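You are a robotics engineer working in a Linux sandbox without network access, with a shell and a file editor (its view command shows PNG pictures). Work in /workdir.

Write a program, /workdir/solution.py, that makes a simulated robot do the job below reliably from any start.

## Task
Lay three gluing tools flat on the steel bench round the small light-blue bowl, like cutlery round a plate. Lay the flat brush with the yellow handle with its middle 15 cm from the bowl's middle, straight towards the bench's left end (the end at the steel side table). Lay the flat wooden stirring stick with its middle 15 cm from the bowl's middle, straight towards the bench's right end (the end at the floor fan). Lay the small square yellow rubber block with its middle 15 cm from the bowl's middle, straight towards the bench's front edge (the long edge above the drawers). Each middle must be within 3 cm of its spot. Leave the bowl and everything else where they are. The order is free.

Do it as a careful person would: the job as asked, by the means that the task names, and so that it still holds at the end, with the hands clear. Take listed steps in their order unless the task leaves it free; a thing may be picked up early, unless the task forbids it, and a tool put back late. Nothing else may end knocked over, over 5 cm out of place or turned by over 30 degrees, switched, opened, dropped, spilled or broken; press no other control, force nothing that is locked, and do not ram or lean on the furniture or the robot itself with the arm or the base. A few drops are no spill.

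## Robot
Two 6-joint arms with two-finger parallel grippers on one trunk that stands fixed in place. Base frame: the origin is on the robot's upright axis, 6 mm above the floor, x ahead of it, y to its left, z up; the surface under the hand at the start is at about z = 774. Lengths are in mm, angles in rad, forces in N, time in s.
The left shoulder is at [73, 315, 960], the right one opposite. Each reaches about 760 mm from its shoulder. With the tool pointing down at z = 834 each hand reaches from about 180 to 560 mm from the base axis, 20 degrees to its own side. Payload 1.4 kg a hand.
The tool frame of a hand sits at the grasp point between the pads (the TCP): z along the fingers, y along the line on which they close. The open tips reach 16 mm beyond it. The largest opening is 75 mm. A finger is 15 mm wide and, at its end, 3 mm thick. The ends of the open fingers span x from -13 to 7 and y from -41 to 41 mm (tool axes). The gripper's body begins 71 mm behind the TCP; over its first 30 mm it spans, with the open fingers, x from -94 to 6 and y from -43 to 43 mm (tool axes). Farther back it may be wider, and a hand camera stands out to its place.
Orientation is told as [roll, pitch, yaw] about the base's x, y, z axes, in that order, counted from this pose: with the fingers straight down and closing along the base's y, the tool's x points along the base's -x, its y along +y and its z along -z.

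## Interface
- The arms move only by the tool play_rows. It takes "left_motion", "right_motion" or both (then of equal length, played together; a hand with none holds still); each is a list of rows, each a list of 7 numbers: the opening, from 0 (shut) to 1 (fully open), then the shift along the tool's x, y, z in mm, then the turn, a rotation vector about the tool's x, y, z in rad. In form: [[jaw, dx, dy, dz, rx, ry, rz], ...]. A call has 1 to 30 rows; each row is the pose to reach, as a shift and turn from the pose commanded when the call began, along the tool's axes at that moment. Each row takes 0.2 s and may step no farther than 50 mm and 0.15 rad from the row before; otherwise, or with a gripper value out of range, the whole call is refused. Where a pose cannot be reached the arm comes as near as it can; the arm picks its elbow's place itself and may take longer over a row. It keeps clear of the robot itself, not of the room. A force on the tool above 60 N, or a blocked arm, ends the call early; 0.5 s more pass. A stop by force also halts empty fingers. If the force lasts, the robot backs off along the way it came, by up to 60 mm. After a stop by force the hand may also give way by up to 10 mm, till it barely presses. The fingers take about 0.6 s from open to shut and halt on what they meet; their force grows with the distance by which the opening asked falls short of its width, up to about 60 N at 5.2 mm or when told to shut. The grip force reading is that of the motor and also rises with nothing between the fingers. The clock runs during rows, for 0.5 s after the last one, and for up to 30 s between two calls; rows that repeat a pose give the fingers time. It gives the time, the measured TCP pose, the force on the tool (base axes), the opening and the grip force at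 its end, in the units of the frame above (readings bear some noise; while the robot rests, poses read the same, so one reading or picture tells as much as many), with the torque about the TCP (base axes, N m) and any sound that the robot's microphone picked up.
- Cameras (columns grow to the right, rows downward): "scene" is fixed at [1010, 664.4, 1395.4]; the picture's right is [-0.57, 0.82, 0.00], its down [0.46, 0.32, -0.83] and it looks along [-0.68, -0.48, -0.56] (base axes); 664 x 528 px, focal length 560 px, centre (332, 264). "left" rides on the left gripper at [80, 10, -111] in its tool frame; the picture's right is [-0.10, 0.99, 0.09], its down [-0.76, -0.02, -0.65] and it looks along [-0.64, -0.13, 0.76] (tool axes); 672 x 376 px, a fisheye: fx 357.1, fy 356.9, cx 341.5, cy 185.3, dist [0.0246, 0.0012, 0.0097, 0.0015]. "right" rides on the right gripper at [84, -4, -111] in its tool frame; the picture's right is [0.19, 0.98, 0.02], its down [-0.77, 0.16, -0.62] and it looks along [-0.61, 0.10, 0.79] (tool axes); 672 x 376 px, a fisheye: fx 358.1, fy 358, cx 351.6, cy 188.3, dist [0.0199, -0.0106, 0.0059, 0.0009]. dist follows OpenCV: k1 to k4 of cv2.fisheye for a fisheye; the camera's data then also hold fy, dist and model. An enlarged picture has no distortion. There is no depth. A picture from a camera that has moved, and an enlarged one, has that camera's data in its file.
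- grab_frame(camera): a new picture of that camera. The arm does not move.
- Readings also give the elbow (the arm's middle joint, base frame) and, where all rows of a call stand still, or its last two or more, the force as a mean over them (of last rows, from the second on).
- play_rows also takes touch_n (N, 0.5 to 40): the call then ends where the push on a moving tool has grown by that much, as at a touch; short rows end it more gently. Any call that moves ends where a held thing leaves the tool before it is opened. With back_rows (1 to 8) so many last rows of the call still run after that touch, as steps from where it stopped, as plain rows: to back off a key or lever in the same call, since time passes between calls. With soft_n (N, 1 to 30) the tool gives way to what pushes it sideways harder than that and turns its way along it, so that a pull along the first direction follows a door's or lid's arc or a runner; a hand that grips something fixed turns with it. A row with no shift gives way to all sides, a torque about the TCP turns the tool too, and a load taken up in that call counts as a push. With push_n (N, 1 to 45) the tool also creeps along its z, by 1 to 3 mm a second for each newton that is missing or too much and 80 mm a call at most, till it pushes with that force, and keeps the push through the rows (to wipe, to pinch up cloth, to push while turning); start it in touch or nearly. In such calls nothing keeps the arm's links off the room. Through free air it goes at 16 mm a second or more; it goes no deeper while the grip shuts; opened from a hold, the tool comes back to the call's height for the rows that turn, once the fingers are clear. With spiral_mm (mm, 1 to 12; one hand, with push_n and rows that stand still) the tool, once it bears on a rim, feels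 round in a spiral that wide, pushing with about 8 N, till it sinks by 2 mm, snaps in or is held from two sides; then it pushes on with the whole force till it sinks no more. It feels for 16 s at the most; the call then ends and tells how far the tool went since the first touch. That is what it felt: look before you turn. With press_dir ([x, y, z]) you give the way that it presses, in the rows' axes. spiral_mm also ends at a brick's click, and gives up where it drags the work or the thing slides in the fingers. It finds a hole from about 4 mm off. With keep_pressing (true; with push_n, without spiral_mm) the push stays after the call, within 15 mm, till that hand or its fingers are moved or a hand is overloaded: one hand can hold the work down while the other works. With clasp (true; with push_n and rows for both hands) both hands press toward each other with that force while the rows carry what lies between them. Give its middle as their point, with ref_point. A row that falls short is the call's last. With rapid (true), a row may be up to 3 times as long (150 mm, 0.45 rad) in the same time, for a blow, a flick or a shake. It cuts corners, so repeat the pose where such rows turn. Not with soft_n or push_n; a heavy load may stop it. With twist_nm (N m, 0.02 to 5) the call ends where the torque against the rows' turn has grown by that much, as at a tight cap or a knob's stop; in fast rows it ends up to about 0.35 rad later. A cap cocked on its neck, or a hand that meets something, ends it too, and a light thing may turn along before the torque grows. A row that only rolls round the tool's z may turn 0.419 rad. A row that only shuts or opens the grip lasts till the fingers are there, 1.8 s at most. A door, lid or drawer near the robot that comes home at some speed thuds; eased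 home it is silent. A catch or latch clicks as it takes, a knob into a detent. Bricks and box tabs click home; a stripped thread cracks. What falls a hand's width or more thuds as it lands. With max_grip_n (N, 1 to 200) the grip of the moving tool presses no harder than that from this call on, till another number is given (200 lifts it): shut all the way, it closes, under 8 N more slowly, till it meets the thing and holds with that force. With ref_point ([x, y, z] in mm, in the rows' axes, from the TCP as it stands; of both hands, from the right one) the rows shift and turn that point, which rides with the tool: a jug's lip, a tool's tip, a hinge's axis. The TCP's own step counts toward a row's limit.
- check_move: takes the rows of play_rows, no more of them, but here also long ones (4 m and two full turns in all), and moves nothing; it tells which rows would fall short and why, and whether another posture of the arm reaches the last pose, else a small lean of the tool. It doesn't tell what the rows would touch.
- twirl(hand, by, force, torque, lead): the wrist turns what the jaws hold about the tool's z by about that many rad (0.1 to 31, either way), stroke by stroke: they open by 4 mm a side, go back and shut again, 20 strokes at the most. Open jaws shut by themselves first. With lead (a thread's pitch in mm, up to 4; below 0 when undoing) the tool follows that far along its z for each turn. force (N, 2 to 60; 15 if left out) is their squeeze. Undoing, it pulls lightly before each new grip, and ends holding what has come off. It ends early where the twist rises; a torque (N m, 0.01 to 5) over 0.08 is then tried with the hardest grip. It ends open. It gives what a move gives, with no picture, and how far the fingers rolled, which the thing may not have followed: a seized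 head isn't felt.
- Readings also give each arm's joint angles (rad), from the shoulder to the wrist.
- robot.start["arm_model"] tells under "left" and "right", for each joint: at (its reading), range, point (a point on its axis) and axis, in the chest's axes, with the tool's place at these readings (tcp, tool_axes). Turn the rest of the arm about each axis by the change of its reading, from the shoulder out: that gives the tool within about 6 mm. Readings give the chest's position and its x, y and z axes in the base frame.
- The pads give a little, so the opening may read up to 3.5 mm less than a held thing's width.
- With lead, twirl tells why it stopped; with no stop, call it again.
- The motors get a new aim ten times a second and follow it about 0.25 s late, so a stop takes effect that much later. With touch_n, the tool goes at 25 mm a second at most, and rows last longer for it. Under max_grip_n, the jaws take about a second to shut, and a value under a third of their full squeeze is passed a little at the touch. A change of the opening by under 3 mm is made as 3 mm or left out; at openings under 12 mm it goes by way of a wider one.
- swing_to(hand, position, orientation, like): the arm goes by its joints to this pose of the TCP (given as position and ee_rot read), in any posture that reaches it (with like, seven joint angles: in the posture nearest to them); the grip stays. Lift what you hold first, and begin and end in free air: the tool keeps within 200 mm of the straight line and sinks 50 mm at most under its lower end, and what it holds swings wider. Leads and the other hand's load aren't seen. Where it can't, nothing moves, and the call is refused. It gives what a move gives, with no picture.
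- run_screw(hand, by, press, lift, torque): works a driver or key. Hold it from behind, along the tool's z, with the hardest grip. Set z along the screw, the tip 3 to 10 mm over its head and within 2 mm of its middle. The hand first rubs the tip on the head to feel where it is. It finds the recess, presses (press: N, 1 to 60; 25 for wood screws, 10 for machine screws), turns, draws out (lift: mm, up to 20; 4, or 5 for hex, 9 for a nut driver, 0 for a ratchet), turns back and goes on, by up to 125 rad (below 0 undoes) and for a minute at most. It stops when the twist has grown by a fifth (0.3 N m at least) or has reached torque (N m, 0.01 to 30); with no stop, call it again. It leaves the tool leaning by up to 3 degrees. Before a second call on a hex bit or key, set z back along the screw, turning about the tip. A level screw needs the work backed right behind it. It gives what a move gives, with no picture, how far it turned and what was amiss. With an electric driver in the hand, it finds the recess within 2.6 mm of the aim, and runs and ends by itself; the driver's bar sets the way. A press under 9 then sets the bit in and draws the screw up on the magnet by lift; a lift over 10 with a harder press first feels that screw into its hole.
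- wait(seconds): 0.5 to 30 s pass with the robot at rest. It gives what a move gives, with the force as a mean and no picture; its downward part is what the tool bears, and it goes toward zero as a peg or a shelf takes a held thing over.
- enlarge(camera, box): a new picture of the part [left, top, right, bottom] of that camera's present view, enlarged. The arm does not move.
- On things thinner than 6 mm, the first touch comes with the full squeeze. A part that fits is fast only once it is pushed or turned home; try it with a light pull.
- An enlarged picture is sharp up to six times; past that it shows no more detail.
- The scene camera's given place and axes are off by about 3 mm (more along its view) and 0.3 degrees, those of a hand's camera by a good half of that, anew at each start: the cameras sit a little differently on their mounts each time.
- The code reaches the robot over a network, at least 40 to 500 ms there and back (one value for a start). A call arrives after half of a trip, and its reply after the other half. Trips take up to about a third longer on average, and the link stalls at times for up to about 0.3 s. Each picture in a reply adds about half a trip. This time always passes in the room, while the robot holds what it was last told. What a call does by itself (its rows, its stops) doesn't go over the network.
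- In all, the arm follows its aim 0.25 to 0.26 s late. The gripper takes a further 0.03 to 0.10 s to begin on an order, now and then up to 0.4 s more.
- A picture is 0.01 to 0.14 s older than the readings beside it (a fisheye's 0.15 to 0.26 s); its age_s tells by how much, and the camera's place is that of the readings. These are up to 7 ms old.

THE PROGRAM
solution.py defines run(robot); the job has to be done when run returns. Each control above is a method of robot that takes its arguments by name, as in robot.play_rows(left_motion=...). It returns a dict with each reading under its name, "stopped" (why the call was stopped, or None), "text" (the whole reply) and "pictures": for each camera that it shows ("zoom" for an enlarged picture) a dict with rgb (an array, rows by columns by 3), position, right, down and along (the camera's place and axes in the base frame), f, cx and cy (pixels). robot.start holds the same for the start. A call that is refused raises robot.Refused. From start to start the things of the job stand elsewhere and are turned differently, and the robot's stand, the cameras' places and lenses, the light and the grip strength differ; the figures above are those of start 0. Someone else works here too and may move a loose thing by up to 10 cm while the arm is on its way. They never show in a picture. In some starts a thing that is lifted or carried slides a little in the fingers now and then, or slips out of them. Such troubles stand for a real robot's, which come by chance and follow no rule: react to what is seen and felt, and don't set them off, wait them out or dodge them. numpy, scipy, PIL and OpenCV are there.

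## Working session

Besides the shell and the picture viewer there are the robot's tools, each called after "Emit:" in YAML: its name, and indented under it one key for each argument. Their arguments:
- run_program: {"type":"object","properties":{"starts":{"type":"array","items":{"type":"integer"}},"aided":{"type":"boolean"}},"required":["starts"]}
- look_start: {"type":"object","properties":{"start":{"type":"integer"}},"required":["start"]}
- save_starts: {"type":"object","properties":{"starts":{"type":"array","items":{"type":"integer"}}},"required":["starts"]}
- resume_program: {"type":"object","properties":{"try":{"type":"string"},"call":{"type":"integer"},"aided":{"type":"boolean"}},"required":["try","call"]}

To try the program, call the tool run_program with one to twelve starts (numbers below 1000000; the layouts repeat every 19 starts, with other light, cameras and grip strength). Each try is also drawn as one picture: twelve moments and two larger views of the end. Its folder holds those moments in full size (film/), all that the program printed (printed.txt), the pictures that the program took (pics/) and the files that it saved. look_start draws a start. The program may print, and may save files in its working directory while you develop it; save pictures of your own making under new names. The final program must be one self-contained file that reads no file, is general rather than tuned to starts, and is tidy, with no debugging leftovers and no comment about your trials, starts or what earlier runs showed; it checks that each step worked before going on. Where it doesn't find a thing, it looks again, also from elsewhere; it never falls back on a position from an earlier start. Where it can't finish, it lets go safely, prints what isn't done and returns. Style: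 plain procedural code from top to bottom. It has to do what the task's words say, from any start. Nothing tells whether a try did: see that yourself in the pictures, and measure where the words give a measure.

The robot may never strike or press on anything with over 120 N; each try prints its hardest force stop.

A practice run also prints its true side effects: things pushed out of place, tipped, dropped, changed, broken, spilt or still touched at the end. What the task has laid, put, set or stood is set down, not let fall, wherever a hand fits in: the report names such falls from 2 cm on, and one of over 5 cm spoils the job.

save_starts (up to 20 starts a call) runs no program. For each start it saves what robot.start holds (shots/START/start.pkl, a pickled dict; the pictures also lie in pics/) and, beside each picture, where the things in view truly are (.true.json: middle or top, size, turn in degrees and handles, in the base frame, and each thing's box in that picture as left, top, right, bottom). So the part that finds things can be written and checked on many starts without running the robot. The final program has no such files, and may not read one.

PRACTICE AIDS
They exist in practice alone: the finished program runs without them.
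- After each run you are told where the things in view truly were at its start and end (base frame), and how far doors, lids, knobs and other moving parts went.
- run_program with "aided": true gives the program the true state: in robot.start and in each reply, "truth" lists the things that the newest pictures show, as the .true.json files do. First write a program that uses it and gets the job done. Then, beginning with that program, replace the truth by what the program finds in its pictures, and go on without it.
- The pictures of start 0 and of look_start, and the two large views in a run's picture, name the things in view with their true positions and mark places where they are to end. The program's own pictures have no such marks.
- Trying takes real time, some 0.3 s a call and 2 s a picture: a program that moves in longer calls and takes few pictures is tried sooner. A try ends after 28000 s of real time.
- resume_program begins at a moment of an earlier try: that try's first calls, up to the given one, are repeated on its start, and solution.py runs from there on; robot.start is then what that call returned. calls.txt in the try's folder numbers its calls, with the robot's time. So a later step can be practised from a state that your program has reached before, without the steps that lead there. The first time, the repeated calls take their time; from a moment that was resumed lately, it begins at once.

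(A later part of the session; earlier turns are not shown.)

```bash
cd /workdir; cat dev/part_vision.py dev/part_look.py
```

```text
"""Lay a glue brush, a stirring stick and a rubber block round the blue bowl.

Lengths are in mm and angles in rad, in the robot's base frame. A "place" is
[x, y, z, yaw] of a thing: its middle, the height of its underside, and the
direction of its length (for the brush, from the handle to the bristles).
"""
from itertools import product

import cv2
import numpy as np
from scipy.optimize import minimize
from scipy.spatial.distance import cdist
from scipy.spatial.transform import Rotation

TOOLS = ("block", "brush", "stick")
SIZE = {"block": (50, 50, 25), "brush": (177, 28, 12), "stick": (200, 16, 8), "bowl": (103, 103, 51)}
# Half the width of the brush's yellow handle along its length, from the brush's middle.
HANDLE = ((-88.5, 2.5), (-85, 6.5), (-69, 10.3), (-46, 11.5), (5, 7), (16, 9), (24, 11.8), (28, 11.8))
# Radius over height of the round things. The glue bottle's cap can look like the block.
ROUND = {"bowl": ((0, 24), (8, 36), (22, 45), (51, 51.5)), "cap": ((0, 28), (22, 28))}
# How much warmer (log of red over blue) than the steel round it each thing may look.
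WARMTH = {"block": (0.22, 1.3), "brush": (0.4, 2.6), "stick": (0.17, 0.9), "bowl": (-0.75, -0.2)}
# The turn after which a thing looks the same again.
SYMMETRY = {"block": np.pi / 2, "brush": 2 * np.pi, "stick": np.pi}

# Where each tool goes, seen from the bowl and counted from the way to the bench's back.
BEARING = {"block": np.pi, "brush": np.pi / 2, "stick": -np.pi / 2}
SPACING = 150
GOOD_MISS = 14  # a tool that lies farther from its spot is laid again
ALLOWED_MISS = 25
MAX_TRIES = 7  # for each tool
BENCH_HEIGHT = 780  # a first guess; touch tells the real height

# Where the fingers may take each tool, along its length from its middle, the best first.
GRIPS = {"block": (0,), "brush": (-45, -58, -66), "stick": (-45, -30, -60, -70)}
OPENING = {"block": 75, "brush": 56, "stick": 48}
HELD_GAP = {"block": (38, 58), "brush": (13, 28), "stick": (10.5, 20)}
FULL_OPENING = 75
GRIP_FORCE = 40
FEEL_STEP = 5
TRAVEL_HEIGHT = 100  # of the empty fingertips over the bench
SIGHT_HEIGHT = 42

# The robot: its arms' upright axes, their links, and the beam that they stand on.
ARM_BASE = {"left": np.array([60.0, 300.0, 960.0]), "right": np.array([60.0, -300.0, 960.0])}
OTHER_HAND = {"left": "right", "right": "left"}
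ARM_GAP = 220  # to keep between the arms' middle lines
SHOULDER_OFFSET, UPPER_ARM, FOREARM, WRIST_LINK = 20, 264, 252, 74
BEAM_PLACE, BEAM_SIZE = np.array([42, 0, 797, 0]), (240, 864, 63)
# Points of a hand, in its tool axes.
WRIST, FINGERTIPS, CAMERA = np.array([-44, 0, -166]), np.array([0, 0, 16]), np.array([86, 0, -110])
DOWN = np.diag([-1.0, 1.0, -1.0])
UP = np.array([0.0, 0.0, 1.0])


# ---------------------------------------------------------------- geometry

def heading(yaw):
    return np.array([np.cos(yaw), np.sin(yaw), 0.0])


def wrap(angle, period=2 * np.pi):
    return (angle + period / 2) % period - period / 2


def put_at(points, place):
    """Points given in a thing's own axes, in the base frame."""
    c, s = np.cos(place[3]), np.sin(place[3])
    return points @ np.array([[c, s, 0], [-s, c, 0], [0, 0, 1]]) + place[:3]


def solid(name):
    """The coloured part of a thing as convex pieces: an array [piece, corner, xyz]."""
    if name in ROUND:
        turns = np.linspace(0, 2 * np.pi, 32, endpoint=False)
        return np.array([[r * heading(a) + [0, 0, z] for z, r in ROUND[name] for a in turns]])
    length, width, height = SIZE[name]
    stations = HANDLE if name == "brush" else [(x, width / 2) for x in np.linspace(-length / 2, length / 2, 6)]
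    bevel = {"block": 1.5, "brush": 2.5, "stick": 0.3}[name]
    section = ((0, bevel), (bevel, 0), (height - bevel, 0), (height, bevel))
    rings = [[(x, side * (w - inset), z) for z, inset in section for side in (-1, 1)] for x, w in stations]
    return np.array([a + b for a, b in zip(rings, rings[1:])])


# ---------------------------------------------------------------- pictures

def camera_axes(pic):
    return np.array([pic["right"], pic["down"], pic["along"]])


def fisheye_stretch(pic, angle):
    return 1 + sum(k * angle ** (2 * i + 2) for i, k in enumerate(pic["dist"]))


def to_pixels(pic, points):
    v = (points - pic["position"]) @ camera_axes(pic).T
    if pic.get("model") == "fisheye":
        off_axis = np.hypot(v[..., :1], v[..., 1:2]) + 1e-9
        angle = np.arctan2(off_axis, v[..., 2:])
        flat = v[..., :2] / off_axis * angle * fisheye_stretch(pic, np.minimum(angle, 1.3))
    else:
        flat = v[..., :2] / np.maximum(v[..., 2:], 1.0)
    return flat * [pic["f"], pic.get("fy", pic["f"])] + [pic["cx"] - 0.5, pic["cy"] - 0.5]


def to_plane(pic, pixels, z):
    """Where the rays through these pixels meet the level plane at height z."""
    flat = (pixels - np.array([pic["cx"] - 0.5, pic["cy"] - 0.5])) / [pic["f"], pic.get("fy", pic["f"])]
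    if pic.get("model") == "fisheye":
        radius = angle = np.linalg.norm(flat, axis=-1, keepdims=True) + 1e-9
        for _ in range(6):
            angle = radius / fisheye_stretch(pic, angle)
        flat = flat / radius * np.tan(np.minimum(angle, 1.5))
    rays = flat @ camera_axes(pic)[:2] + pic["along"]
    return pic["position"] + rays * (z - pic["position"][2]) / np.minimum(rays[..., 2:], -1e-3)


def in_picture(pic, points):
    pixels = to_pixels(pic, points)
    return ((pixels >= 0) & (pixels <= np.array(pic["rgb"].shape[1::-1]) - 1)).all(axis=-1)


def log_colours(pic):
    return np.log(cv2.GaussianBlur(pic["rgb"].astype(np.float32), (0, 0), 0.8) + 12)


def patches_above(colours, sign, grey, level, hidden):
    """The patches whose warmth times sign is above level, where that is about half of their own contrast."""
    value = sign * (colours[..., 0] - colours[..., 2])
    above = cv2.morphologyEx(((value > level) & ~hidden).astype(np.uint8), cv2.MORPH_OPEN, np.ones((3, 3), np.uint8))
    _, labels, stats, _ = cv2.connectedComponentsWithStats(above, connectivity=4)
    patches = []
    for label, (x, y, w, h, area) in enumerate(stats):
        if label == 0 or not 80 < area < 0.4 * value.size:
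            continue
        pad = 10 + max(w, h) // 2
        left, top = max(0, x - pad), max(0, y - pad)
        window = np.s_[top:y + h + pad, left:x + w + pad]
        mask = labels[window] == label
        distance = cv2.distanceTransform((~mask).astype(np.uint8), cv2.DIST_L2, 3)
        ring = (distance > 3) & (distance < 8) & ~hidden[window]
        if not ring.any():
            continue
        inner, outer = np.median(colours[window][mask], axis=0), np.median(colours[window][ring], axis=0)
        high, low = sign * (inner[0] - inner[2]), sign * (outer[0] - outer[2])
        cut = (level - low) / max(high - low, 1e-3)
        if high - low > 0.15 and 0.25 < cut < 0.85 and -0.4 < low - grey < 0.45:
            patches.append({"mask": mask, "hidden": hidden[window], "corner": np.array([left, top]),
                            "pixels": np.argwhere(mask)[:, ::-1] + [left, top], "box": np.array([x, y, x + w, y + h]),
                            "cut": cut, "tint": inner - outer})
    return patches


def colour_patches(pic, sign, off_bench=None):
    """Patches that are warmer (sign 1) or bluer (sign -1) than what is round them.

    Only contrasts count, so neither the light nor the camera's colour cast
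    matters. Things that touch a more vivid one or the floor in the picture come
    apart when those are hidden in turn.
    """
    colours = log_colours(pic)
    value = sign * (colours[..., 0] - colours[..., 2])
    grey = np.percentile(value, 25)
    nothing = np.zeros(value.shape, bool)
    passes = [(1.5, nothing)] + ([] if off_bench is None else [(0.5, off_bench)])
    for ceiling in (0.7, 0.9, 1.1, 1.3) if sign > 0 else (0.8,):
        vivid = cv2.dilate((value > grey + ceiling).astype(np.uint8), np.ones((7, 7), np.uint8)) > 0
        passes.append((0.6 * ceiling, vivid))
    patches = [patch for top, hidden in passes for level in np.arange(0.05, top, 0.05)
               for patch in patches_above(colours, sign, grey, grey + level, hidden)]
    distinct = []
    for patch in sorted(patches, key=lambda p: abs(p["cut"] - 0.45) + 0.1 * p["hidden"].any()):
        if all(np.abs(patch["box"] - other["box"]).max() > 3 or abs(len(patch["pixels"]) / len(other["pixels"]) - 1) > 0.25
               for other in distinct):
            distinct.append(patch)
    return distinct


def has_colour(patch, name):
    red, green, blue = patch["tint"]
    low, high = WARMTH[name]
    least, most = (0.1, 0.6) if name == "bowl" else (0.42, 1.1)
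    return low < red - blue < high and least < (green - blue) / (red - blue) < most


def overlap(pic, patch, pieces):
    """Intersection over union of a patch and the outline of convex pieces."""
    rows, columns = patch["mask"].shape
    fine = max(1, min(4, 400 // max(rows, columns)))
    canvas = np.zeros((rows * fine, columns * fine), np.uint8)
    pixels = (to_pixels(pic, pieces) - patch["corner"] + 0.5) * fine - 0.5
    for corners in np.round(np.clip(pixels, -4000, 4000) * 16).astype(np.int32):
        cv2.fillConvexPoly(canvas, cv2.convexHull(corners), 255, shift=4)
    drawn = cv2.resize(canvas, (columns, rows), interpolation=cv2.INTER_AREA)
    shared = drawn[patch["mask"]].sum() / 255
    expected = (drawn.sum() - 0.8 * drawn[patch["hidden"]].sum()) / 255
    return shared / (expected + len(patch["pixels"]) - shared)


def climb(score, first, steps):
    """The parameters near the first guess that score best, and that score."""
    simplex = np.vstack([first, first + steps])
    best = minimize(lambda p: -score(p), first, method="Nelder-Mead",
                    options={"initial_simplex": simplex, "xatol": 0.2, "fatol": 5e-4, "maxfev": 250})
    return best.x, -best.fun


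def first_guesses(pic, patch, name, z):
    """Places from which to fit a thing to a patch; none if the patch's size is far off."""
    length, width, height = SIZE[name]
    points = to_plane(pic, patch["pixels"], z + height / 2)[:, :2]
    middle, sides, turn = cv2.minAreaRect(points.astype(np.float32))
    yaw = np.radians(turn) + (np.pi / 2 if sides[1] > sides[0] else 0)
    coloured = np.ptp(solid(name)[..., 0])
    if not (0.45 * coloured < max(sides) < 1.4 * coloured + 3 * height and 0.4 * width < min(sides) < 1.5 * width + 2 * height):
        return []
    if name == "block":
        return [np.r_[middle, z, a] for a in np.arange(6) * np.pi / 12]
    if name == "brush":
        shift = (HANDLE[0][0] + HANDLE[-1][0]) / 2
        return [np.r_[middle - shift * heading(a)[:2], z, a] for a in (yaw, yaw + np.pi)]
    return [np.r_[middle, z, yaw]]


def fit_on_bench(pic, patch, name, guess, give):
    """The place of a thing that fits a patch best, and how well. Its size may be off by the share give."""
    pieces = solid(name)

    def score(p):
        place = np.array([p[0], p[1], guess[2], p[2]])
        return overlap(pic, patch, put_at(pieces * (1 + p[3]), place)) - 0.02 * (p[3] / give) ** 2

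    p, fit = climb(score, np.r_[guess[:2], guess[3], 0], np.diag([4, 4, 0.08, 0.03]))
    return np.array([p[0], p[1], guess[2], p[2]]), fit


def rim_contrast(pic, colours, place, size):
    """How sharply the picture changes across the rim of a bowl at this place, from 0 to 1."""
    height, radius = ROUND["bowl"][-1]
    rim = to_pixels(pic, place[:3] + size * np.array([radius * heading(a) + [0, 0, height] for a in np.arange(60) * np.pi / 30]))
    along = np.roll(rim, 1, axis=0) - np.roll(rim, -1, axis=0)
    across = along[:, ::-1] * [1, -1] / np.linalg.norm(along, axis=1, keepdims=True)
    sides = cv2.remap(colours, np.float32([rim + 1.2 * across, rim - 1.2 * across]), None, cv2.INTER_LINEAR,
                      borderMode=cv2.BORDER_REPLICATE)
    return np.tanh(np.linalg.norm(sides[0] - sides[1], axis=1) / 0.3).mean()


def fit_rim(pic, place):
    """The bowl's place by the edge of its rim, which its mirror image in the steel doesn't blur."""
    colours = log_colours(pic)

    def score(p):
        return rim_contrast(pic, colours, np.r_[p[:2], place[2]], 1 + p[2]) - 0.02 * (p[2] / 0.06) ** 2

    shifts = np.arange(-12, 13, 3)
    first = max((np.array([place[0] + dx, place[1] + dy, 0]) for dx in shifts for dy in shifts), key=score)
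    p, contrast = climb(score, first, np.diag([2, 2, 0.02]))
    return np.r_[p[:2], place[2:]], contrast


def find_on_bench(pic, patches, name, z, allowed, give=0.06):
    """All places where a thing may lie, as (fit, place, patch), the best first."""
    found = []
    for patch in patches:
        guesses = [g for g in first_guesses(pic, patch, name, z) if allowed(g)] if has_colour(patch, name) else []
        guesses.sort(key=lambda g: -overlap(pic, patch, put_at(solid(name), g)))
        for guess in guesses[:2]:
            place, fit = fit_on_bench(pic, patch, name, guess, give)
            found.append((fit - 0.5 * (~in_picture(pic, put_at(solid(name), place))).mean(), place, patch))
    distinct = []
    for entry in sorted(found, key=lambda f: -f[0]):
        if all(np.linalg.norm(entry[1][:2] - other[1][:2]) > 30 and entry[2] is not other[2] for other in distinct):
            distinct.append(entry)
    return distinct


def find_front_edge(pic, bowl):
    """The bench's edge between the robot and the bowl.

    Gives the direction from that edge to the bench's back, the edge's distance
    from the base's origin along it, and how many mm of clear edge were seen.
    """
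    colours = log_colours(pic)
    features = np.dstack([colours.mean(axis=2), colours[..., 2] - colours[..., 0]])
    step = 3.0
    depth, side = np.meshgrid(np.arange(-600, -150, step), np.arange(-700, 700, 2 * step), indexing="ij")
    grid = np.dstack([depth, side, np.zeros_like(depth)])

    def best_line(yaw):
        points = put_at(grid, np.r_[bowl[:3], yaw])
        view = cv2.remap(features, to_pixels(pic, points).astype(np.float32), None, cv2.INTER_LINEAR)
        valid = in_picture(pic, points) & (points @ heading(yaw) > 120)
        change = np.clip((view[4:] - view[:-4]) / [0.3, 0.1], -1, 1).mean(axis=2) * (valid[4:] & valid[:-4])
        sharp = np.clip((view[3:-1] - view[1:-3]) / [0.3, 0.1], -1, 1).mean(axis=2) * (valid[4:] & valid[:-4])
        lengths = (change + sharp).sum(axis=1) * step
        row = int(np.argmax(lengths))
        return yaw, points[row + 2, 0] @ heading(yaw), lengths[row]

    rough = max((best_line(yaw) for yaw in np.radians(np.arange(-75, 75.1, 1))), key=lambda line: line[2])
    return max((best_line(rough[0] + turn) for turn in np.radians(np.arange(-1.5, 1.6, 0.1))), key=lambda line: line[2])


# ---------------------------------------------------------------- looking

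def picture(job, camera):
    return job["robot"].grab_frame(camera=camera)["pictures"][camera]


def depth_on_bench(job, points):
    """How far behind the bench's front edge points lie."""
    return points[..., :3] @ heading(job["back"]) - job["edge"]


def may_lie_at(job, place):
    return np.hypot(*place[:2]) < 1100 and (job["edge"] is None or -25 < depth_on_bench(job, place) < 520)


def patches_for(job, pic, name):
    """The picture's patches of the right kind for this thing, worked out once for each picture."""
    sign = -1 if name == "bowl" else 1
    if ("patches", sign) not in pic:
        off_bench = None
        if sign > 0 and job["edge"] is not None:
            pixels = np.dstack(np.meshgrid(*map(np.arange, pic["rgb"].shape[1::-1])))
            off_bench = depth_on_bench(job, to_plane(pic, pixels, job["z"])) < (30 if "dist" in pic else 10)
        pic["patches", sign] = colour_patches(pic, sign, off_bench)
    return pic["patches", sign]


def best_match(job, pic, name, allowed, give):
    """The place of the thing in a close picture, or None."""
    for fit, place, patch in find_on_bench(pic, patches_for(job, pic, name), name, job["z"], allowed, give):
        print("   match", name, round(fit, 3), place.round(2), patch["tint"].round(2), name == "block" and round(fit_on_bench(pic, patch, "cap", place, 0.5)[1], 3))  # DEBUG
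        if name == "block" and (fit < 0.8 or fit < fit_on_bench(pic, patch, "cap", place, 0.5)[1] + 0.02):
            continue
        if fit > 0.72:
            return place
    return None


def look_closer(job, scene, name, place):
    """Check a find in an enlarged picture. Gives the thing's place, or None if it is something else."""
    outline = to_pixels(scene, put_at(solid(name), place)).reshape(-1, 2)
    frame = np.array(scene["rgb"].shape[1::-1])
    size = frame * np.clip((1.5 * np.ptp(outline, axis=0) / frame).max(), 0.2, 0.6)
    corner = np.clip((outline.min(axis=0) + outline.max(axis=0) - size) / 2, 0, frame - size)
    zoom = job["robot"].enlarge(camera="scene", box=[int(v) for v in (*corner, *(corner + size))])["pictures"]["zoom"]
    zoom = {**zoom, "rgb": cv2.resize(zoom["rgb"], None, fx=0.5, fy=0.5, interpolation=cv2.INTER_AREA),
            **{key: zoom[key] / 2 for key in ("f", "fy", "cx", "cy") if key in zoom}}
    return best_match(job, zoom, name, lambda guess: np.linalg.norm(guess[:2] - place[:2]) < 80, 0.06)


def find_bowl(job, pic, give):
    found = find_on_bench(pic, patches_for(job, pic, "bowl"), "bowl", job["z"], lambda g: may_lie_at(job, g), give)
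    rims = [(fit, *fit_rim(pic, place)) for fit, place, _ in found[:3] if fit > 0.7]
    fit, place, contrast = max(rims, key=lambda rim: rim[0] + rim[2], default=(0, None, 0))
    print("   bowl", fit, place, contrast)  # DEBUG
    return place if fit + contrast > 1.45 else None


def find_in_scene(job, scene, name):
    if name == "bowl":
        return find_bowl(job, scene, 0.06)
    found = find_on_bench(scene, patches_for(job, scene, name), name, job["z"], lambda g: may_lie_at(job, g))
    for fit, place, _ in found[:3]:
        known = job["places"].get(name)
        if fit > 0.8 and known is not None and np.linalg.norm(place[:2] - known[:2]) < 10:
            return place
        place = look_closer(job, scene, name, place) if fit > 0.55 else None
        if place is not None:
            return place
    return None


def survey(job, camera, names):
    """Look for these things with one camera and note where they are. Gives those it didn't see."""
    pic = picture(job, camera)
    missing = []
    for name in names:
        if camera == "scene":
            place = find_in_scene(job, pic, name)
        elif name == "bowl":
            place = find_bowl(job, pic, 0.15)
        else:
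            place = best_match(job, pic, name, lambda g: may_lie_at(job, g), 0.15)
        if place is None:
            missing.append(name)
            continue
        job["places"][name] = place
        job["seen_by"][name] = camera
        if name == "bowl" and job["edge"] is None:
            back, edge, length = find_front_edge(pic, place)
            print("   edge", np.degrees(back), edge, length)  # DEBUG
            if length > 150:
                job["back"], job["edge"] = back, edge
            else:
                missing.append(name)
    return missing


def locate_things(job):
    """Find the bowl and the tools, if need be with the arms elsewhere or with their cameras. Gives those not found."""
    if job["touches"]:
        job["z"] = float(np.median(job["touches"]))
    missing = survey(job, "scene", ("bowl",) + TOOLS)
    if missing:
        for hand in ARM_BASE:
            park(job, hand)
        missing = survey(job, "scene", missing)
    for outward in (0.0, -0.7, 0.5, 1.0):
        for hand in ARM_BASE:
            if missing:
                move(job, hand, *rest_pose(job, hand, outward))
                missing = survey(job, "scene", missing)
            if missing:
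                missing = survey(job, hand, missing)
                if outward < 0:
                    move(job, hand, *rest_pose(job, hand, 0.0))
    return missing


def sight(job, hand, name, expected, grip, height_doubt):
    """The place of a tool just in front of the fingers as this arm reads it, or None if it isn't there.

    The hand's camera sits where it should towards the fingers, but both are a
    little off towards the bench, so the bench's height and slope are fitted too.
    """
    job["robot"].wait(seconds=0.5)
    pic = picture(job, hand)
    pieces = solid(name) - [grip, 0, 0]
    anchor = np.r_[put_at(np.array([grip, 0, 0]), expected), expected[3]]
    doubt = np.array([25, 25, height_doubt, 0.25, 0.09])

    def posed(p):
        sloped = pieces @ Rotation.from_rotvec([0, p[4], 0]).as_matrix()
        return put_at(sloped, np.r_[put_at(p[:3], anchor), anchor[3] + p[3]])

    best, best_fit = None, 0.7
    for patch in patches_for(job, pic, name):
        if not has_colour(patch, name) or len(patch["pixels"]) < 1000:
            continue

        def score(p):
            return overlap(pic, patch, posed(p)) - 0.015 * np.sum((p / doubt) ** 2)

        p = max((np.array([dx, dy, 0, 0, 0.0]) for dx in (-25, 0, 25) for dy in range(-36, 37, 9)), key=score)
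        if score(p) > 0.3:
            p, _ = climb(score, p, np.diag([10, 4, 0.6 * height_doubt, 0.1, 0.05]))
            p, fit = climb(score, p, -np.diag([5, 2, 0.3 * height_doubt, 0.04, 0.03]))
            print("   sight", name, round(fit, 3), p.round(2), patch["tint"].round(2))  # DEBUG
            if fit > best_fit:
                best, best_fit = p, fit
    if best is None:
        return None
    yaw = anchor[3] + best[3]
    return np.r_[(put_at(best[:3], anchor) - grip * heading(yaw))[:2], expected[2], yaw]
```

```bash
cd /workdir; cat dev/part_plan.py dev/part_act.py
```

```text
# ---------------------------------------------------------------- planning

def spot(job, name):
    return job["places"]["bowl"][:3] + SPACING * heading(job["back"] + BEARING[name])


def miss(job, name):
    return np.linalg.norm((job["places"][name][:3] - spot(job, name))[:2])


def hand_axes(yaw, lean):
    """Tool axes with the fingers closing level and across yaw, their tips leaning out along it."""
    return Rotation.from_euler("xyz", [0, -lean, yaw]).as_matrix() @ DOWN


def grip_pose(plan, place, height=0.0, back_off=0.0):
    """Fingertips and tool axes for a tool at this place, raised by height and drawn back by back_off."""
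    yaw = place[3] + plan["turn"]
    tips = place[:3] + plan["grip"] * heading(place[3]) + height * UP - back_off * heading(yaw)
    return tips, hand_axes(yaw, plan["lean"])


def approach_pose(plan, place):
    return grip_pose(plan, place, TRAVEL_HEIGHT, 30)


def rest_pose(job, hand, outward):
    """A pose near the arm's base and well over the bench, swung out to the arm's own side."""
    yaw = outward if hand == "left" else -outward
    return np.r_[(ARM_BASE[hand] + 260 * heading(yaw))[:2], job["z"] + 185], hand_axes(yaw, 0.1)


def posture(hand, tips, axes):
    """The arm's joints from shoulder to fingertips and the reach it has to spare; None if it can't get there."""
    wrist = tips + axes @ (WRIST - FINGERTIPS)
    azimuth = np.arctan2(*(wrist - ARM_BASE[hand])[1::-1])
    out = heading(azimuth)
    shoulder = ARM_BASE[hand] + SHOULDER_OFFSET * out
    link_pitch = np.arctan2(axes[2, 2], axes[:, 2] @ out)
    joint = wrist - WRIST_LINK * (np.cos(link_pitch) * out + np.sin(link_pitch) * UP)
    span = np.linalg.norm(joint - shoulder)
    spare = UPPER_ARM + FOREARM - span
    if spare < 2 or (joint - shoulder) @ out < 110 or -axes[:, 0] @ out < -0.15:
        return None
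    upper_pitch = np.arcsin((joint - shoulder)[2] / span) + np.arccos((UPPER_ARM ** 2 + span ** 2 - FOREARM ** 2) / (2 * UPPER_ARM * span))
    elbow = shoulder + UPPER_ARM * (np.cos(upper_pitch) * out + np.sin(upper_pitch) * UP)
    if np.arcsin((joint - elbow)[2] / FOREARM) - link_pitch > 1.72:
        return None
    return np.array([shoulder, elbow, joint, wrist, tips]), spare


def along_path(points, count):
    """Evenly spread points on each leg of a path."""
    return np.concatenate([np.linspace(a, b, count) for a, b in zip(points, points[1:])])


def arm_points(hand, tips, axes):
    found = posture(hand, tips, axes)
    joints = [ARM_BASE[hand], tips + axes @ WRIST, tips] if found is None else found[0]
    return along_path([*joints, tips + axes @ (CAMERA - FINGERTIPS)], 6)


def hand_points(tips, axes, opening):
    """Points on the wedge-shaped fingers and on the camera's underside."""
    fingers = [(x, side * (opening / 2 + thick), -up) for up in (0, 12, 25, 50) for side in (-1, 1)
               for x in (-13 - 0.8 * up, -3 - 0.4 * up, 7) for thick in (0, 3 + 0.25 * up)]
    camera = [CAMERA - FINGERTIPS + (x, y, 0) for x in (-15, 15) for y in (-25, 0, 25)]
    return tips + np.array(fingers + camera) @ axes.T


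def footprint(name, place):
    half = np.array(SIZE[name]) / 2
    return put_at(along_path([half * (x, y, 0) for x, y in ((1, 1), (1, -1), (-1, -1), (-1, 1), (1, 1))], 12), place)


def box_distance(points, place, size):
    local = put_at(points - place[:3], np.array([0, 0, -size[2] / 2, -place[3]]))
    return np.linalg.norm(np.maximum(np.abs(local) - np.array(size) / 2, 0), axis=-1).min()


def clearance(job, points, name):
    """The least distance from these points to the known things other than the named one."""
    offsets = points - job["places"]["bowl"][:3]
    to_bowl = np.hypot(np.maximum(np.hypot(offsets[:, 0], offsets[:, 1]) - SIZE["bowl"][0] / 2, 0),
                       np.maximum(offsets[:, 2] - SIZE["bowl"][2], 0)).min()
    others = [other for other in TOOLS if other != name and other in job["places"]]
    return min([to_bowl] + [box_distance(points, job["places"][other], SIZE[other]) for other in others])


def pose_cost(job, plan, place):
    """What speaks against holding the tool at this place in the planned way; infinite if it can't be done."""
    tips, axes = grip_pose(plan, place)
    poses = [(tips, axes), grip_pose(plan, place, SIGHT_HEIGHT), approach_pose(plan, place)]
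    postures = [posture(plan["hand"], *pose) for pose in poses]
    if any(found is None for found in postures):
        return np.inf
    spare = min(found[1] for found in postures)
    room = clearance(job, hand_points(tips, axes, OPENING[plan["name"]]), plan["name"])
    to_beam = box_distance(np.array([t + a @ (CAMERA - FINGERTIPS) for t, a in poses]), BEAM_PLACE, BEAM_SIZE)
    if room < 1 or to_beam < 25:
        return np.inf
    twist = wrap(place[3] + plan["turn"] - np.arctan2(*(tips - ARM_BASE[plan["hand"]])[1::-1]))
    return (0.06 * max(0, 25 - spare) ** 2 + 0.1 * max(0, 22 - room) ** 2 + 0.5 * max(0, 55 - to_beam) + 6 * twist ** 2
            + 0.6 * max(0, 35 - depth_on_bench(job, tips)))


def lean_cost(lean):
    """A slight lean keeps the wrist off what stands behind; a strong one brings the camera near the bench."""
    degrees = np.degrees(lean)
    return 0.3 * abs(degrees - 18) + 0.12 * max(0, degrees - 33) ** 2


def ways_to_move(job, name, start, target):
    """Plans for taking a tool from the place start to the point target, the best first."""
    plans = []
    turns = np.arange(4) * np.pi / 2 if name == "block" else (0, np.pi)
    leans = np.radians([0, 9, 18, 24, 30, 34, 38, 41, 44, 47])
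    for hand, turn, (rank, grip), lean in product(ARM_BASE, turns, enumerate(GRIPS[name]), leans):
        plan = {"name": name, "hand": hand, "turn": turn, "lean": lean, "grip": -grip if name == "stick" and turn else grip}
        cost = pose_cost(job, plan, start) + lean_cost(lean) + 2.5 * rank ** 1.5
        if cost == np.inf:
            continue
        inward = -heading(np.arctan2(*(target - ARM_BASE[hand])[1::-1]))
        ends = []
        for skew, short in product((0, -0.2, 0.2, -0.5, 0.5, -0.8, 0.8), (0, 5, 10)):
            end = np.r_[target + short * inward, job["back"] + skew - turn]
            end_cost = pose_cost(job, plan, end) + 25 * abs(skew) + 1.5 * short
            if end_cost < np.inf and clearance(job, footprint(name, end), name) > 12:
                ends.append({**plan, "end": end, "cost": cost + end_cost})
        plans += sorted(ends, key=lambda p: p["cost"])[:1]
    return sorted(plans, key=lambda p: p["cost"])


def ways_to_set_aside(job, name):
    """Plans for putting a tool down on the way: where the other hand can take it, or off another tool's spot."""
    plans = []
    for depth, side in product((130, 200), range(-400, 401, 100)):
        target = spot(job, name) + side * heading(job["back"] + np.pi / 2)
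        target += (depth - depth_on_bench(job, target)) * heading(job["back"])
        sides = [(place[:3] - target) @ heading(job["back"] + np.pi / 2) for place in job["places"].values()]
        if not min(sides) < 0 < max(sides) or any(np.linalg.norm(target - spot(job, other)) < 90 for other in TOOLS):
            continue
        for plan in ways_to_move(job, name, job["places"][name], target)[:1]:
            alone = {**job, "places": {"bowl": job["places"]["bowl"]}}
            onward = ways_to_move(alone, name, plan["end"], spot(job, name))
            if onward and np.linalg.norm(target - job["places"][name][:3]) > 60:
                plans.append({**plan, "cost": plan["cost"] + onward[0]["cost"]})
    return sorted(plans, key=lambda p: p["cost"])


def in_reach(job, plan):
    """Whether the robot itself finds the plan's poses in reach and clear of its body."""
    start, end = job["places"][plan["name"]], plan["end"]
    poses = [approach_pose(plan, start), grip_pose(plan, start, 5), grip_pose(plan, start, SIGHT_HEIGHT),
             grip_pose(plan, end, SIGHT_HEIGHT), grip_pose(plan, end, 5), approach_pose(plan, end)]
    rows = [row_to(job, plan["hand"], *pose, OPENING[plan["name"]]) for pose in poses]
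    reply = job["robot"].check_move(**{plan["hand"] + "_motion": rows})
    print("   check", {k: (np.round(v, 2) if not isinstance(v, str) else v) for k, v in plan.items()}, reply["text"])  # DEBUG
    return "fall short" not in reply["text"]


def next_plan(job, names):
    """The best way to get on with one of these tools, with the idle arm out of its way; None if there is none."""
    plans = [plan for name in names for plan in ways_to_move(job, name, job["places"][name], spot(job, name))[:5]]
    plans.sort(key=lambda plan: plan["cost"] + 25 * TOOLS.index(plan["name"]) + 10 * job["tries"][plan["name"]])
    for plan in plans or [plan for name in names for plan in ways_to_set_aside(job, name)[:3]]:
        make_room(job, plan)
        if in_reach(job, plan):
            return plan
    return None


def carry_route(job, plan, start, end):
    """Places for the tool on its way, and how high to carry it to clear the other things.

    It goes along the bench on the side of the front edge, since the tall things stand at the back.
    """
    end = np.r_[end[:3], start[3] + wrap(end[3] - start[3])]
    deeper = (end - start)[:3] @ heading(job["back"])
    via = end - np.r_[0.7 * deeper * heading(job["back"]), 0] if deeper > 0 else start + np.r_[0.7 * deeper * heading(job["back"]), 0]
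    direct = plan["name"] == "block" or abs(deeper) < 30 or posture(plan["hand"], *grip_pose(plan, via, SIGHT_HEIGHT)) is None
    route = [start, end] if direct else [start, via, end]
    swept = np.concatenate([np.r_[footprint(plan["name"], place), hand_points(*grip_pose(plan, place), SIZE[plan["name"]][1])]
                            for place in along_path(route, 25)])
    height = next((h for h in (35, 55) if clearance(job, swept + h * UP, plan["name"]) > 20), 80)
    return route[1:], height


# ---------------------------------------------------------------- moving

def hand_pose(job, hand):
    """Fingertips and tool axes of a hand as last read."""
    axes = Rotation.from_euler("xyz", job["reading"][hand + "_ee_rot"]).as_matrix() @ DOWN
    return np.array(job["reading"][hand + "_position"]) + axes @ FINGERTIPS, axes


def row_to(job, hand, tips, axes, opening):
    now_tips, now_axes = hand_pose(job, hand)
    shift = now_axes.T @ (tips - axes @ FINGERTIPS - now_tips) + FINGERTIPS
    turn = Rotation.from_matrix(now_axes.T @ axes).as_rotvec()
    return [float(v) for v in (opening / FULL_OPENING, *shift, *turn)]


def play(job, hand, rows, **options):
    """Play rows with one hand. Gives why the robot stopped early, or None."""
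    job["reading"] = job["robot"].play_rows(**{hand + "_motion": rows}, **options)
    r = job["reading"]; print("      ", r["time"], hand, hand_pose(job, hand)[0].round(1), r[hand + "_ee_rot"], r[hand + "_ft_force"], r[hand + "_finger_gap"], (r["stopped"] or "")[:90], [l for l in r["text"].split("\n") if not l.startswith(("left_", "right_", "chest", "time", "stopped", "left joints", "right joints"))])  # DEBUG
    return job["reading"]["stopped"]


def move(job, hand, tips, axes, speed=170):
    """Take the fingertips straight to a pose, at up to speed mm a second. Gives why the robot stopped early, or None."""
    now_tips, now_axes = hand_pose(job, hand)
    turn = Rotation.from_matrix(now_axes.T @ axes).as_rotvec()
    count = int(np.clip(np.ceil(1.25 * max(np.linalg.norm(tips - now_tips) / (0.2 * speed), np.linalg.norm(turn) / 0.13)), 2, 30))
    even = np.arange(1, count + 1) / count
    eased = even - 0.25 * np.sin(2 * np.pi * even) / (2 * np.pi)
    rows = [row_to(job, hand, now_tips + share * (tips - now_tips), now_axes @ Rotation.from_rotvec(share * turn).as_matrix(),
                   job["opening"][hand]) for share in eased]
    return play(job, hand, rows)


def set_opening(job, hand, opening):
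    job["opening"][hand] = opening
    play(job, hand, [[opening / FULL_OPENING, 0, 0, 0, 0, 0, 0]] * 3, max_grip_n=GRIP_FORCE)


def nudge_up(job, hand, distance):
    """Shift the hand's command straight up, or down if distance is negative. Gives the fingertips' height after it."""
    shift = hand_pose(job, hand)[1].T @ (distance * UP)
    count = 1 + int(abs(distance) / 12)
    play(job, hand, [[job["opening"][hand] / FULL_OPENING, *(shift * (i + 1) / count).tolist(), 0, 0, 0] for i in range(count)])
    return hand_pose(job, hand)[0][2]


def touch_down(job, hand, tips, axes):
    """Lower the fingertips onto the bench near the point tips. Gives the height they rest at, or None if nothing is there.

    The force readings of a stretched arm are mostly friction, but the arm is soft:
    it has landed when it no longer follows small steps down.
    """
    if move(job, hand, tips, axes, speed=35):
        return None
    commanded = tips[2]
    heights = [hand_pose(job, hand)[0][2]]
    landed = False
    while not landed and heights[-1] > tips[2] - 25 and len(heights) < 12:
        heights.append(nudge_up(job, hand, -FEEL_STEP))
        commanded -= FEEL_STEP
        landed = len(heights) > 2 and heights[-3] - heights[-1] < FEEL_STEP / 2
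    nudge_up(job, hand, heights[-1] - commanded - 2)
    return heights[-1] if landed else None


def withdraw(job, hand):
    """Raise the hand clear of everything on the bench."""
    tips, axes = hand_pose(job, hand)
    if tips[2] < job["z"] + SIGHT_HEIGHT - 10:
        move(job, hand, np.r_[tips[:2], job["z"] + SIGHT_HEIGHT + 5], axes, speed=70)
    if tips[2] < job["z"] + TRAVEL_HEIGHT - 10:
        move(job, hand, np.r_[tips[:2] + 30 * axes[:2, 0], job["z"] + TRAVEL_HEIGHT], axes)


def hides(job, points):
    """How much an arm through these points hides the things and their spots from the scene camera."""
    targets = [put_at(np.array([share * SIZE[name][0], 0, 0]), place) for name, place in job["places"].items() for share in (-0.5, 0, 0.5)]
    if job["edge"] is not None:
        targets += [spot(job, name) + share * SIZE[name][0] * heading(job["back"]) for name in TOOLS for share in (-0.5, 0, 0.5)]
    eye = job["robot"].start["pictures"]["scene"]["position"]
    return sum(max(0, 110 - cdist(np.linspace(eye, target, 50), points).min()) for target in targets)


def park(job, hand, keep_off=None):
    """Rest a hand where it hides least, away from the other arm or from the points keep_off."""
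    if keep_off is None:
        other = OTHER_HAND[hand]
        keep_off = arm_points(other, *hand_pose(job, other))

    def cost(pose):
        points = arm_points(hand, *pose)
        return (hides(job, points) + 20 * max(0, ARM_GAP - cdist(points, keep_off).min())
                + 0.02 * np.linalg.norm(pose[0] - hand_pose(job, hand)[0]))

    withdraw(job, hand)
    move(job, hand, *min((rest_pose(job, hand, outward) for outward in (-0.7, -0.35, 0.0, 0.35, 0.7, 1.05)), key=cost))


def make_room(job, plan):
    """Move the idle arm away if the working one would come near it."""
    hand, idle = plan["hand"], OTHER_HAND[plan["hand"]]
    ends = (job["places"][plan["name"]], plan["end"])
    poses = [approach_pose(plan, place) for place in ends] + [grip_pose(plan, place) for place in ends]
    poses.append(((hand_pose(job, hand)[0] + poses[0][0]) / 2, poses[0][1]))
    working = np.concatenate([arm_points(hand, *pose) for pose in poses])
    if cdist(arm_points(idle, *hand_pose(job, idle)), working).min() < ARM_GAP:
        park(job, idle, np.r_[working, arm_points(hand, *hand_pose(job, hand))])


# ---------------------------------------------------------------- the job

def holds(job, plan):
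    low, high = HELD_GAP[plan["name"]]
    return low < job["reading"][plan["hand"] + "_finger_gap"] < high


def aim_error(job, plan, place):
    """How far the fingers are from the planned grip: along the hand, across it, and in yaw."""
    tips, axes = hand_pose(job, plan["hand"])
    yaw = np.arctan2(-axes[0, 1], axes[1, 1])
    offset = grip_pose(plan, place)[0] - tips
    error = np.abs([offset @ heading(yaw), offset @ heading(yaw + np.pi / 2), wrap(place[3] + plan["turn"] - yaw)])
    print("   aim", error.round(2))  # DEBUG
    return error


def line_up(job, plan, place):
    """Bring the open fingers over the tool by the hand's camera. Gives its place as this arm reads it, or None."""
    hand = plan["hand"]
    for _ in range(4):
        place = sight(job, hand, plan["name"], place, plan["grip"], 10)
        if place is None or (aim_error(job, plan, place) < [8, 4, 0.06]).all():
            break
        if move(job, hand, *grip_pose(plan, place, SIGHT_HEIGHT), speed=50):
            return None
    return place


def pick(job, plan):
    """Take the tool. Gives its place as this arm reads it, or None if that failed."""
    hand, name = plan["hand"], plan["name"]
    place = job["places"][name]
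    job["opening"][hand] = OPENING[name]
    if move(job, hand, *approach_pose(plan, place)) or move(job, hand, *grip_pose(plan, place, SIGHT_HEIGHT), speed=60):
        print(f"Something is in the way to the {name}.")
        return None
    for _ in range(3):
        place = line_up(job, plan, place)
        if place is None:
            print(f"The {name} is not where it was seen.")
            return None
        height = touch_down(job, hand, *grip_pose(plan, place))
        if height is None or height > job["z"] + 25:
            print(f"The fingers didn't meet the bench beside the {name}.")
            return None
        place = sight(job, hand, name, np.r_[place[:2], height, place[3]], plan["grip"], 4)
        if place is None:
            break
        if (aim_error(job, plan, place) < [13, 10, 0.2]).all():
            set_opening(job, hand, 0)
            if not holds(job, plan):
                break
            job["touches"].append(height)
            return place
        move(job, hand, hand_pose(job, hand)[0] + (SIGHT_HEIGHT + 8) * UP, hand_pose(job, hand)[1], speed=70)
        move(job, hand, *grip_pose(plan, place, SIGHT_HEIGHT), speed=50)
    print(f"The {name} didn't come between the fingers.")
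    return None


def lay(job, plan, taken):
    """Carry the held tool from the place where it was taken and set it down. True if it stayed in the fingers."""
    hand, name = plan["hand"], plan["name"]
    start = job["places"][name]
    shift = np.r_[(taken - start)[:3], 0]  # from the scene camera's view to this arm's readings
    plan = {**plan, "grip": (hand_pose(job, hand)[0] - taken[:3]) @ heading(taken[3])}
    route, height = carry_route(job, plan, start, plan["end"])
    tips, axes = hand_pose(job, hand)
    poses = [(tips + SIGHT_HEIGHT * UP, axes)]
    if height > SIGHT_HEIGHT:
        poses += [grip_pose(plan, place + shift, height, 20) for place in [start] + route]
    else:
        poses += [grip_pose(plan, place + shift, height) for place in route]
    end = route[-1] + shift
    for pose in poses + [grip_pose(plan, end, 20)]:
        if move(job, hand, *pose, speed=90) or not holds(job, plan):
            return False
    return touch_down(job, hand, *grip_pose(plan, end)) is not None and holds(job, plan)


def let_go(job, plan):
    """Open the hand, after setting down whatever it still holds, and rest it."""
    hand = plan["hand"]
    if job["opening"][hand] == 0:
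        tips, axes = hand_pose(job, hand)
        if job["reading"][hand + "_finger_gap"] > 3 and tips[2] > job["z"] + 15:
            touch_down(job, hand, np.r_[tips[:2], job["z"]], axes)
        set_opening(job, hand, OPENING[plan["name"]])
    park(job, hand)


def left_to_do(job, missing):
    """The tools that are in view, worth another try, and not yet set down on their spots."""
    names = []
    for name in TOOLS:
        if name in missing or job["tries"][name] >= MAX_TRIES:
            continue
        limit = GOOD_MISS if job["laid"][name] < 2 else ALLOWED_MISS
        if not job["laid"][name] or miss(job, name) > limit:
            names.append(name)
    return names


def run(robot):
    job = {"robot": robot, "reading": robot.start, "opening": dict.fromkeys(ARM_BASE, FULL_OPENING),
           "z": BENCH_HEIGHT, "touches": [], "back": None, "edge": None, "places": {}, "seen_by": {},
           "tries": dict.fromkeys(TOOLS, 0), "laid": dict.fromkeys(TOOLS, 0)}
    missing = locate_things(job)
    while "bowl" not in missing:
        print("STATE", job["z"], {n: p.round(2).tolist() for n, p in job["places"].items()}, {n: round(miss(job, n), 1) for n in TOOLS if n in job["places"]}, missing)  # DEBUG
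        plan = next_plan(job, left_to_do(job, missing))
        if plan is None:
            break
        name = plan["name"]
        job["tries"][name] += 1
        taken = pick(job, plan)
        if taken is not None:
            if lay(job, plan, taken):
                job["laid"][name] += 1
            else:
                job["laid"][name] = 0
                print(f"The {name} didn't get to its spot in the fingers.")
        let_go(job, plan)
        missing = locate_things(job)
    for name in TOOLS:
        if "bowl" in missing or name in missing:
            print(f"Not done: the {name}; I can't find {'the bowl' if 'bowl' in missing else 'it'}.")
        else:
            verdict = "Done" if miss(job, name) <= ALLOWED_MISS else "Not done"
            print(f"{verdict}: the {name} lies {miss(job, name):.0f} mm from its spot.")
```

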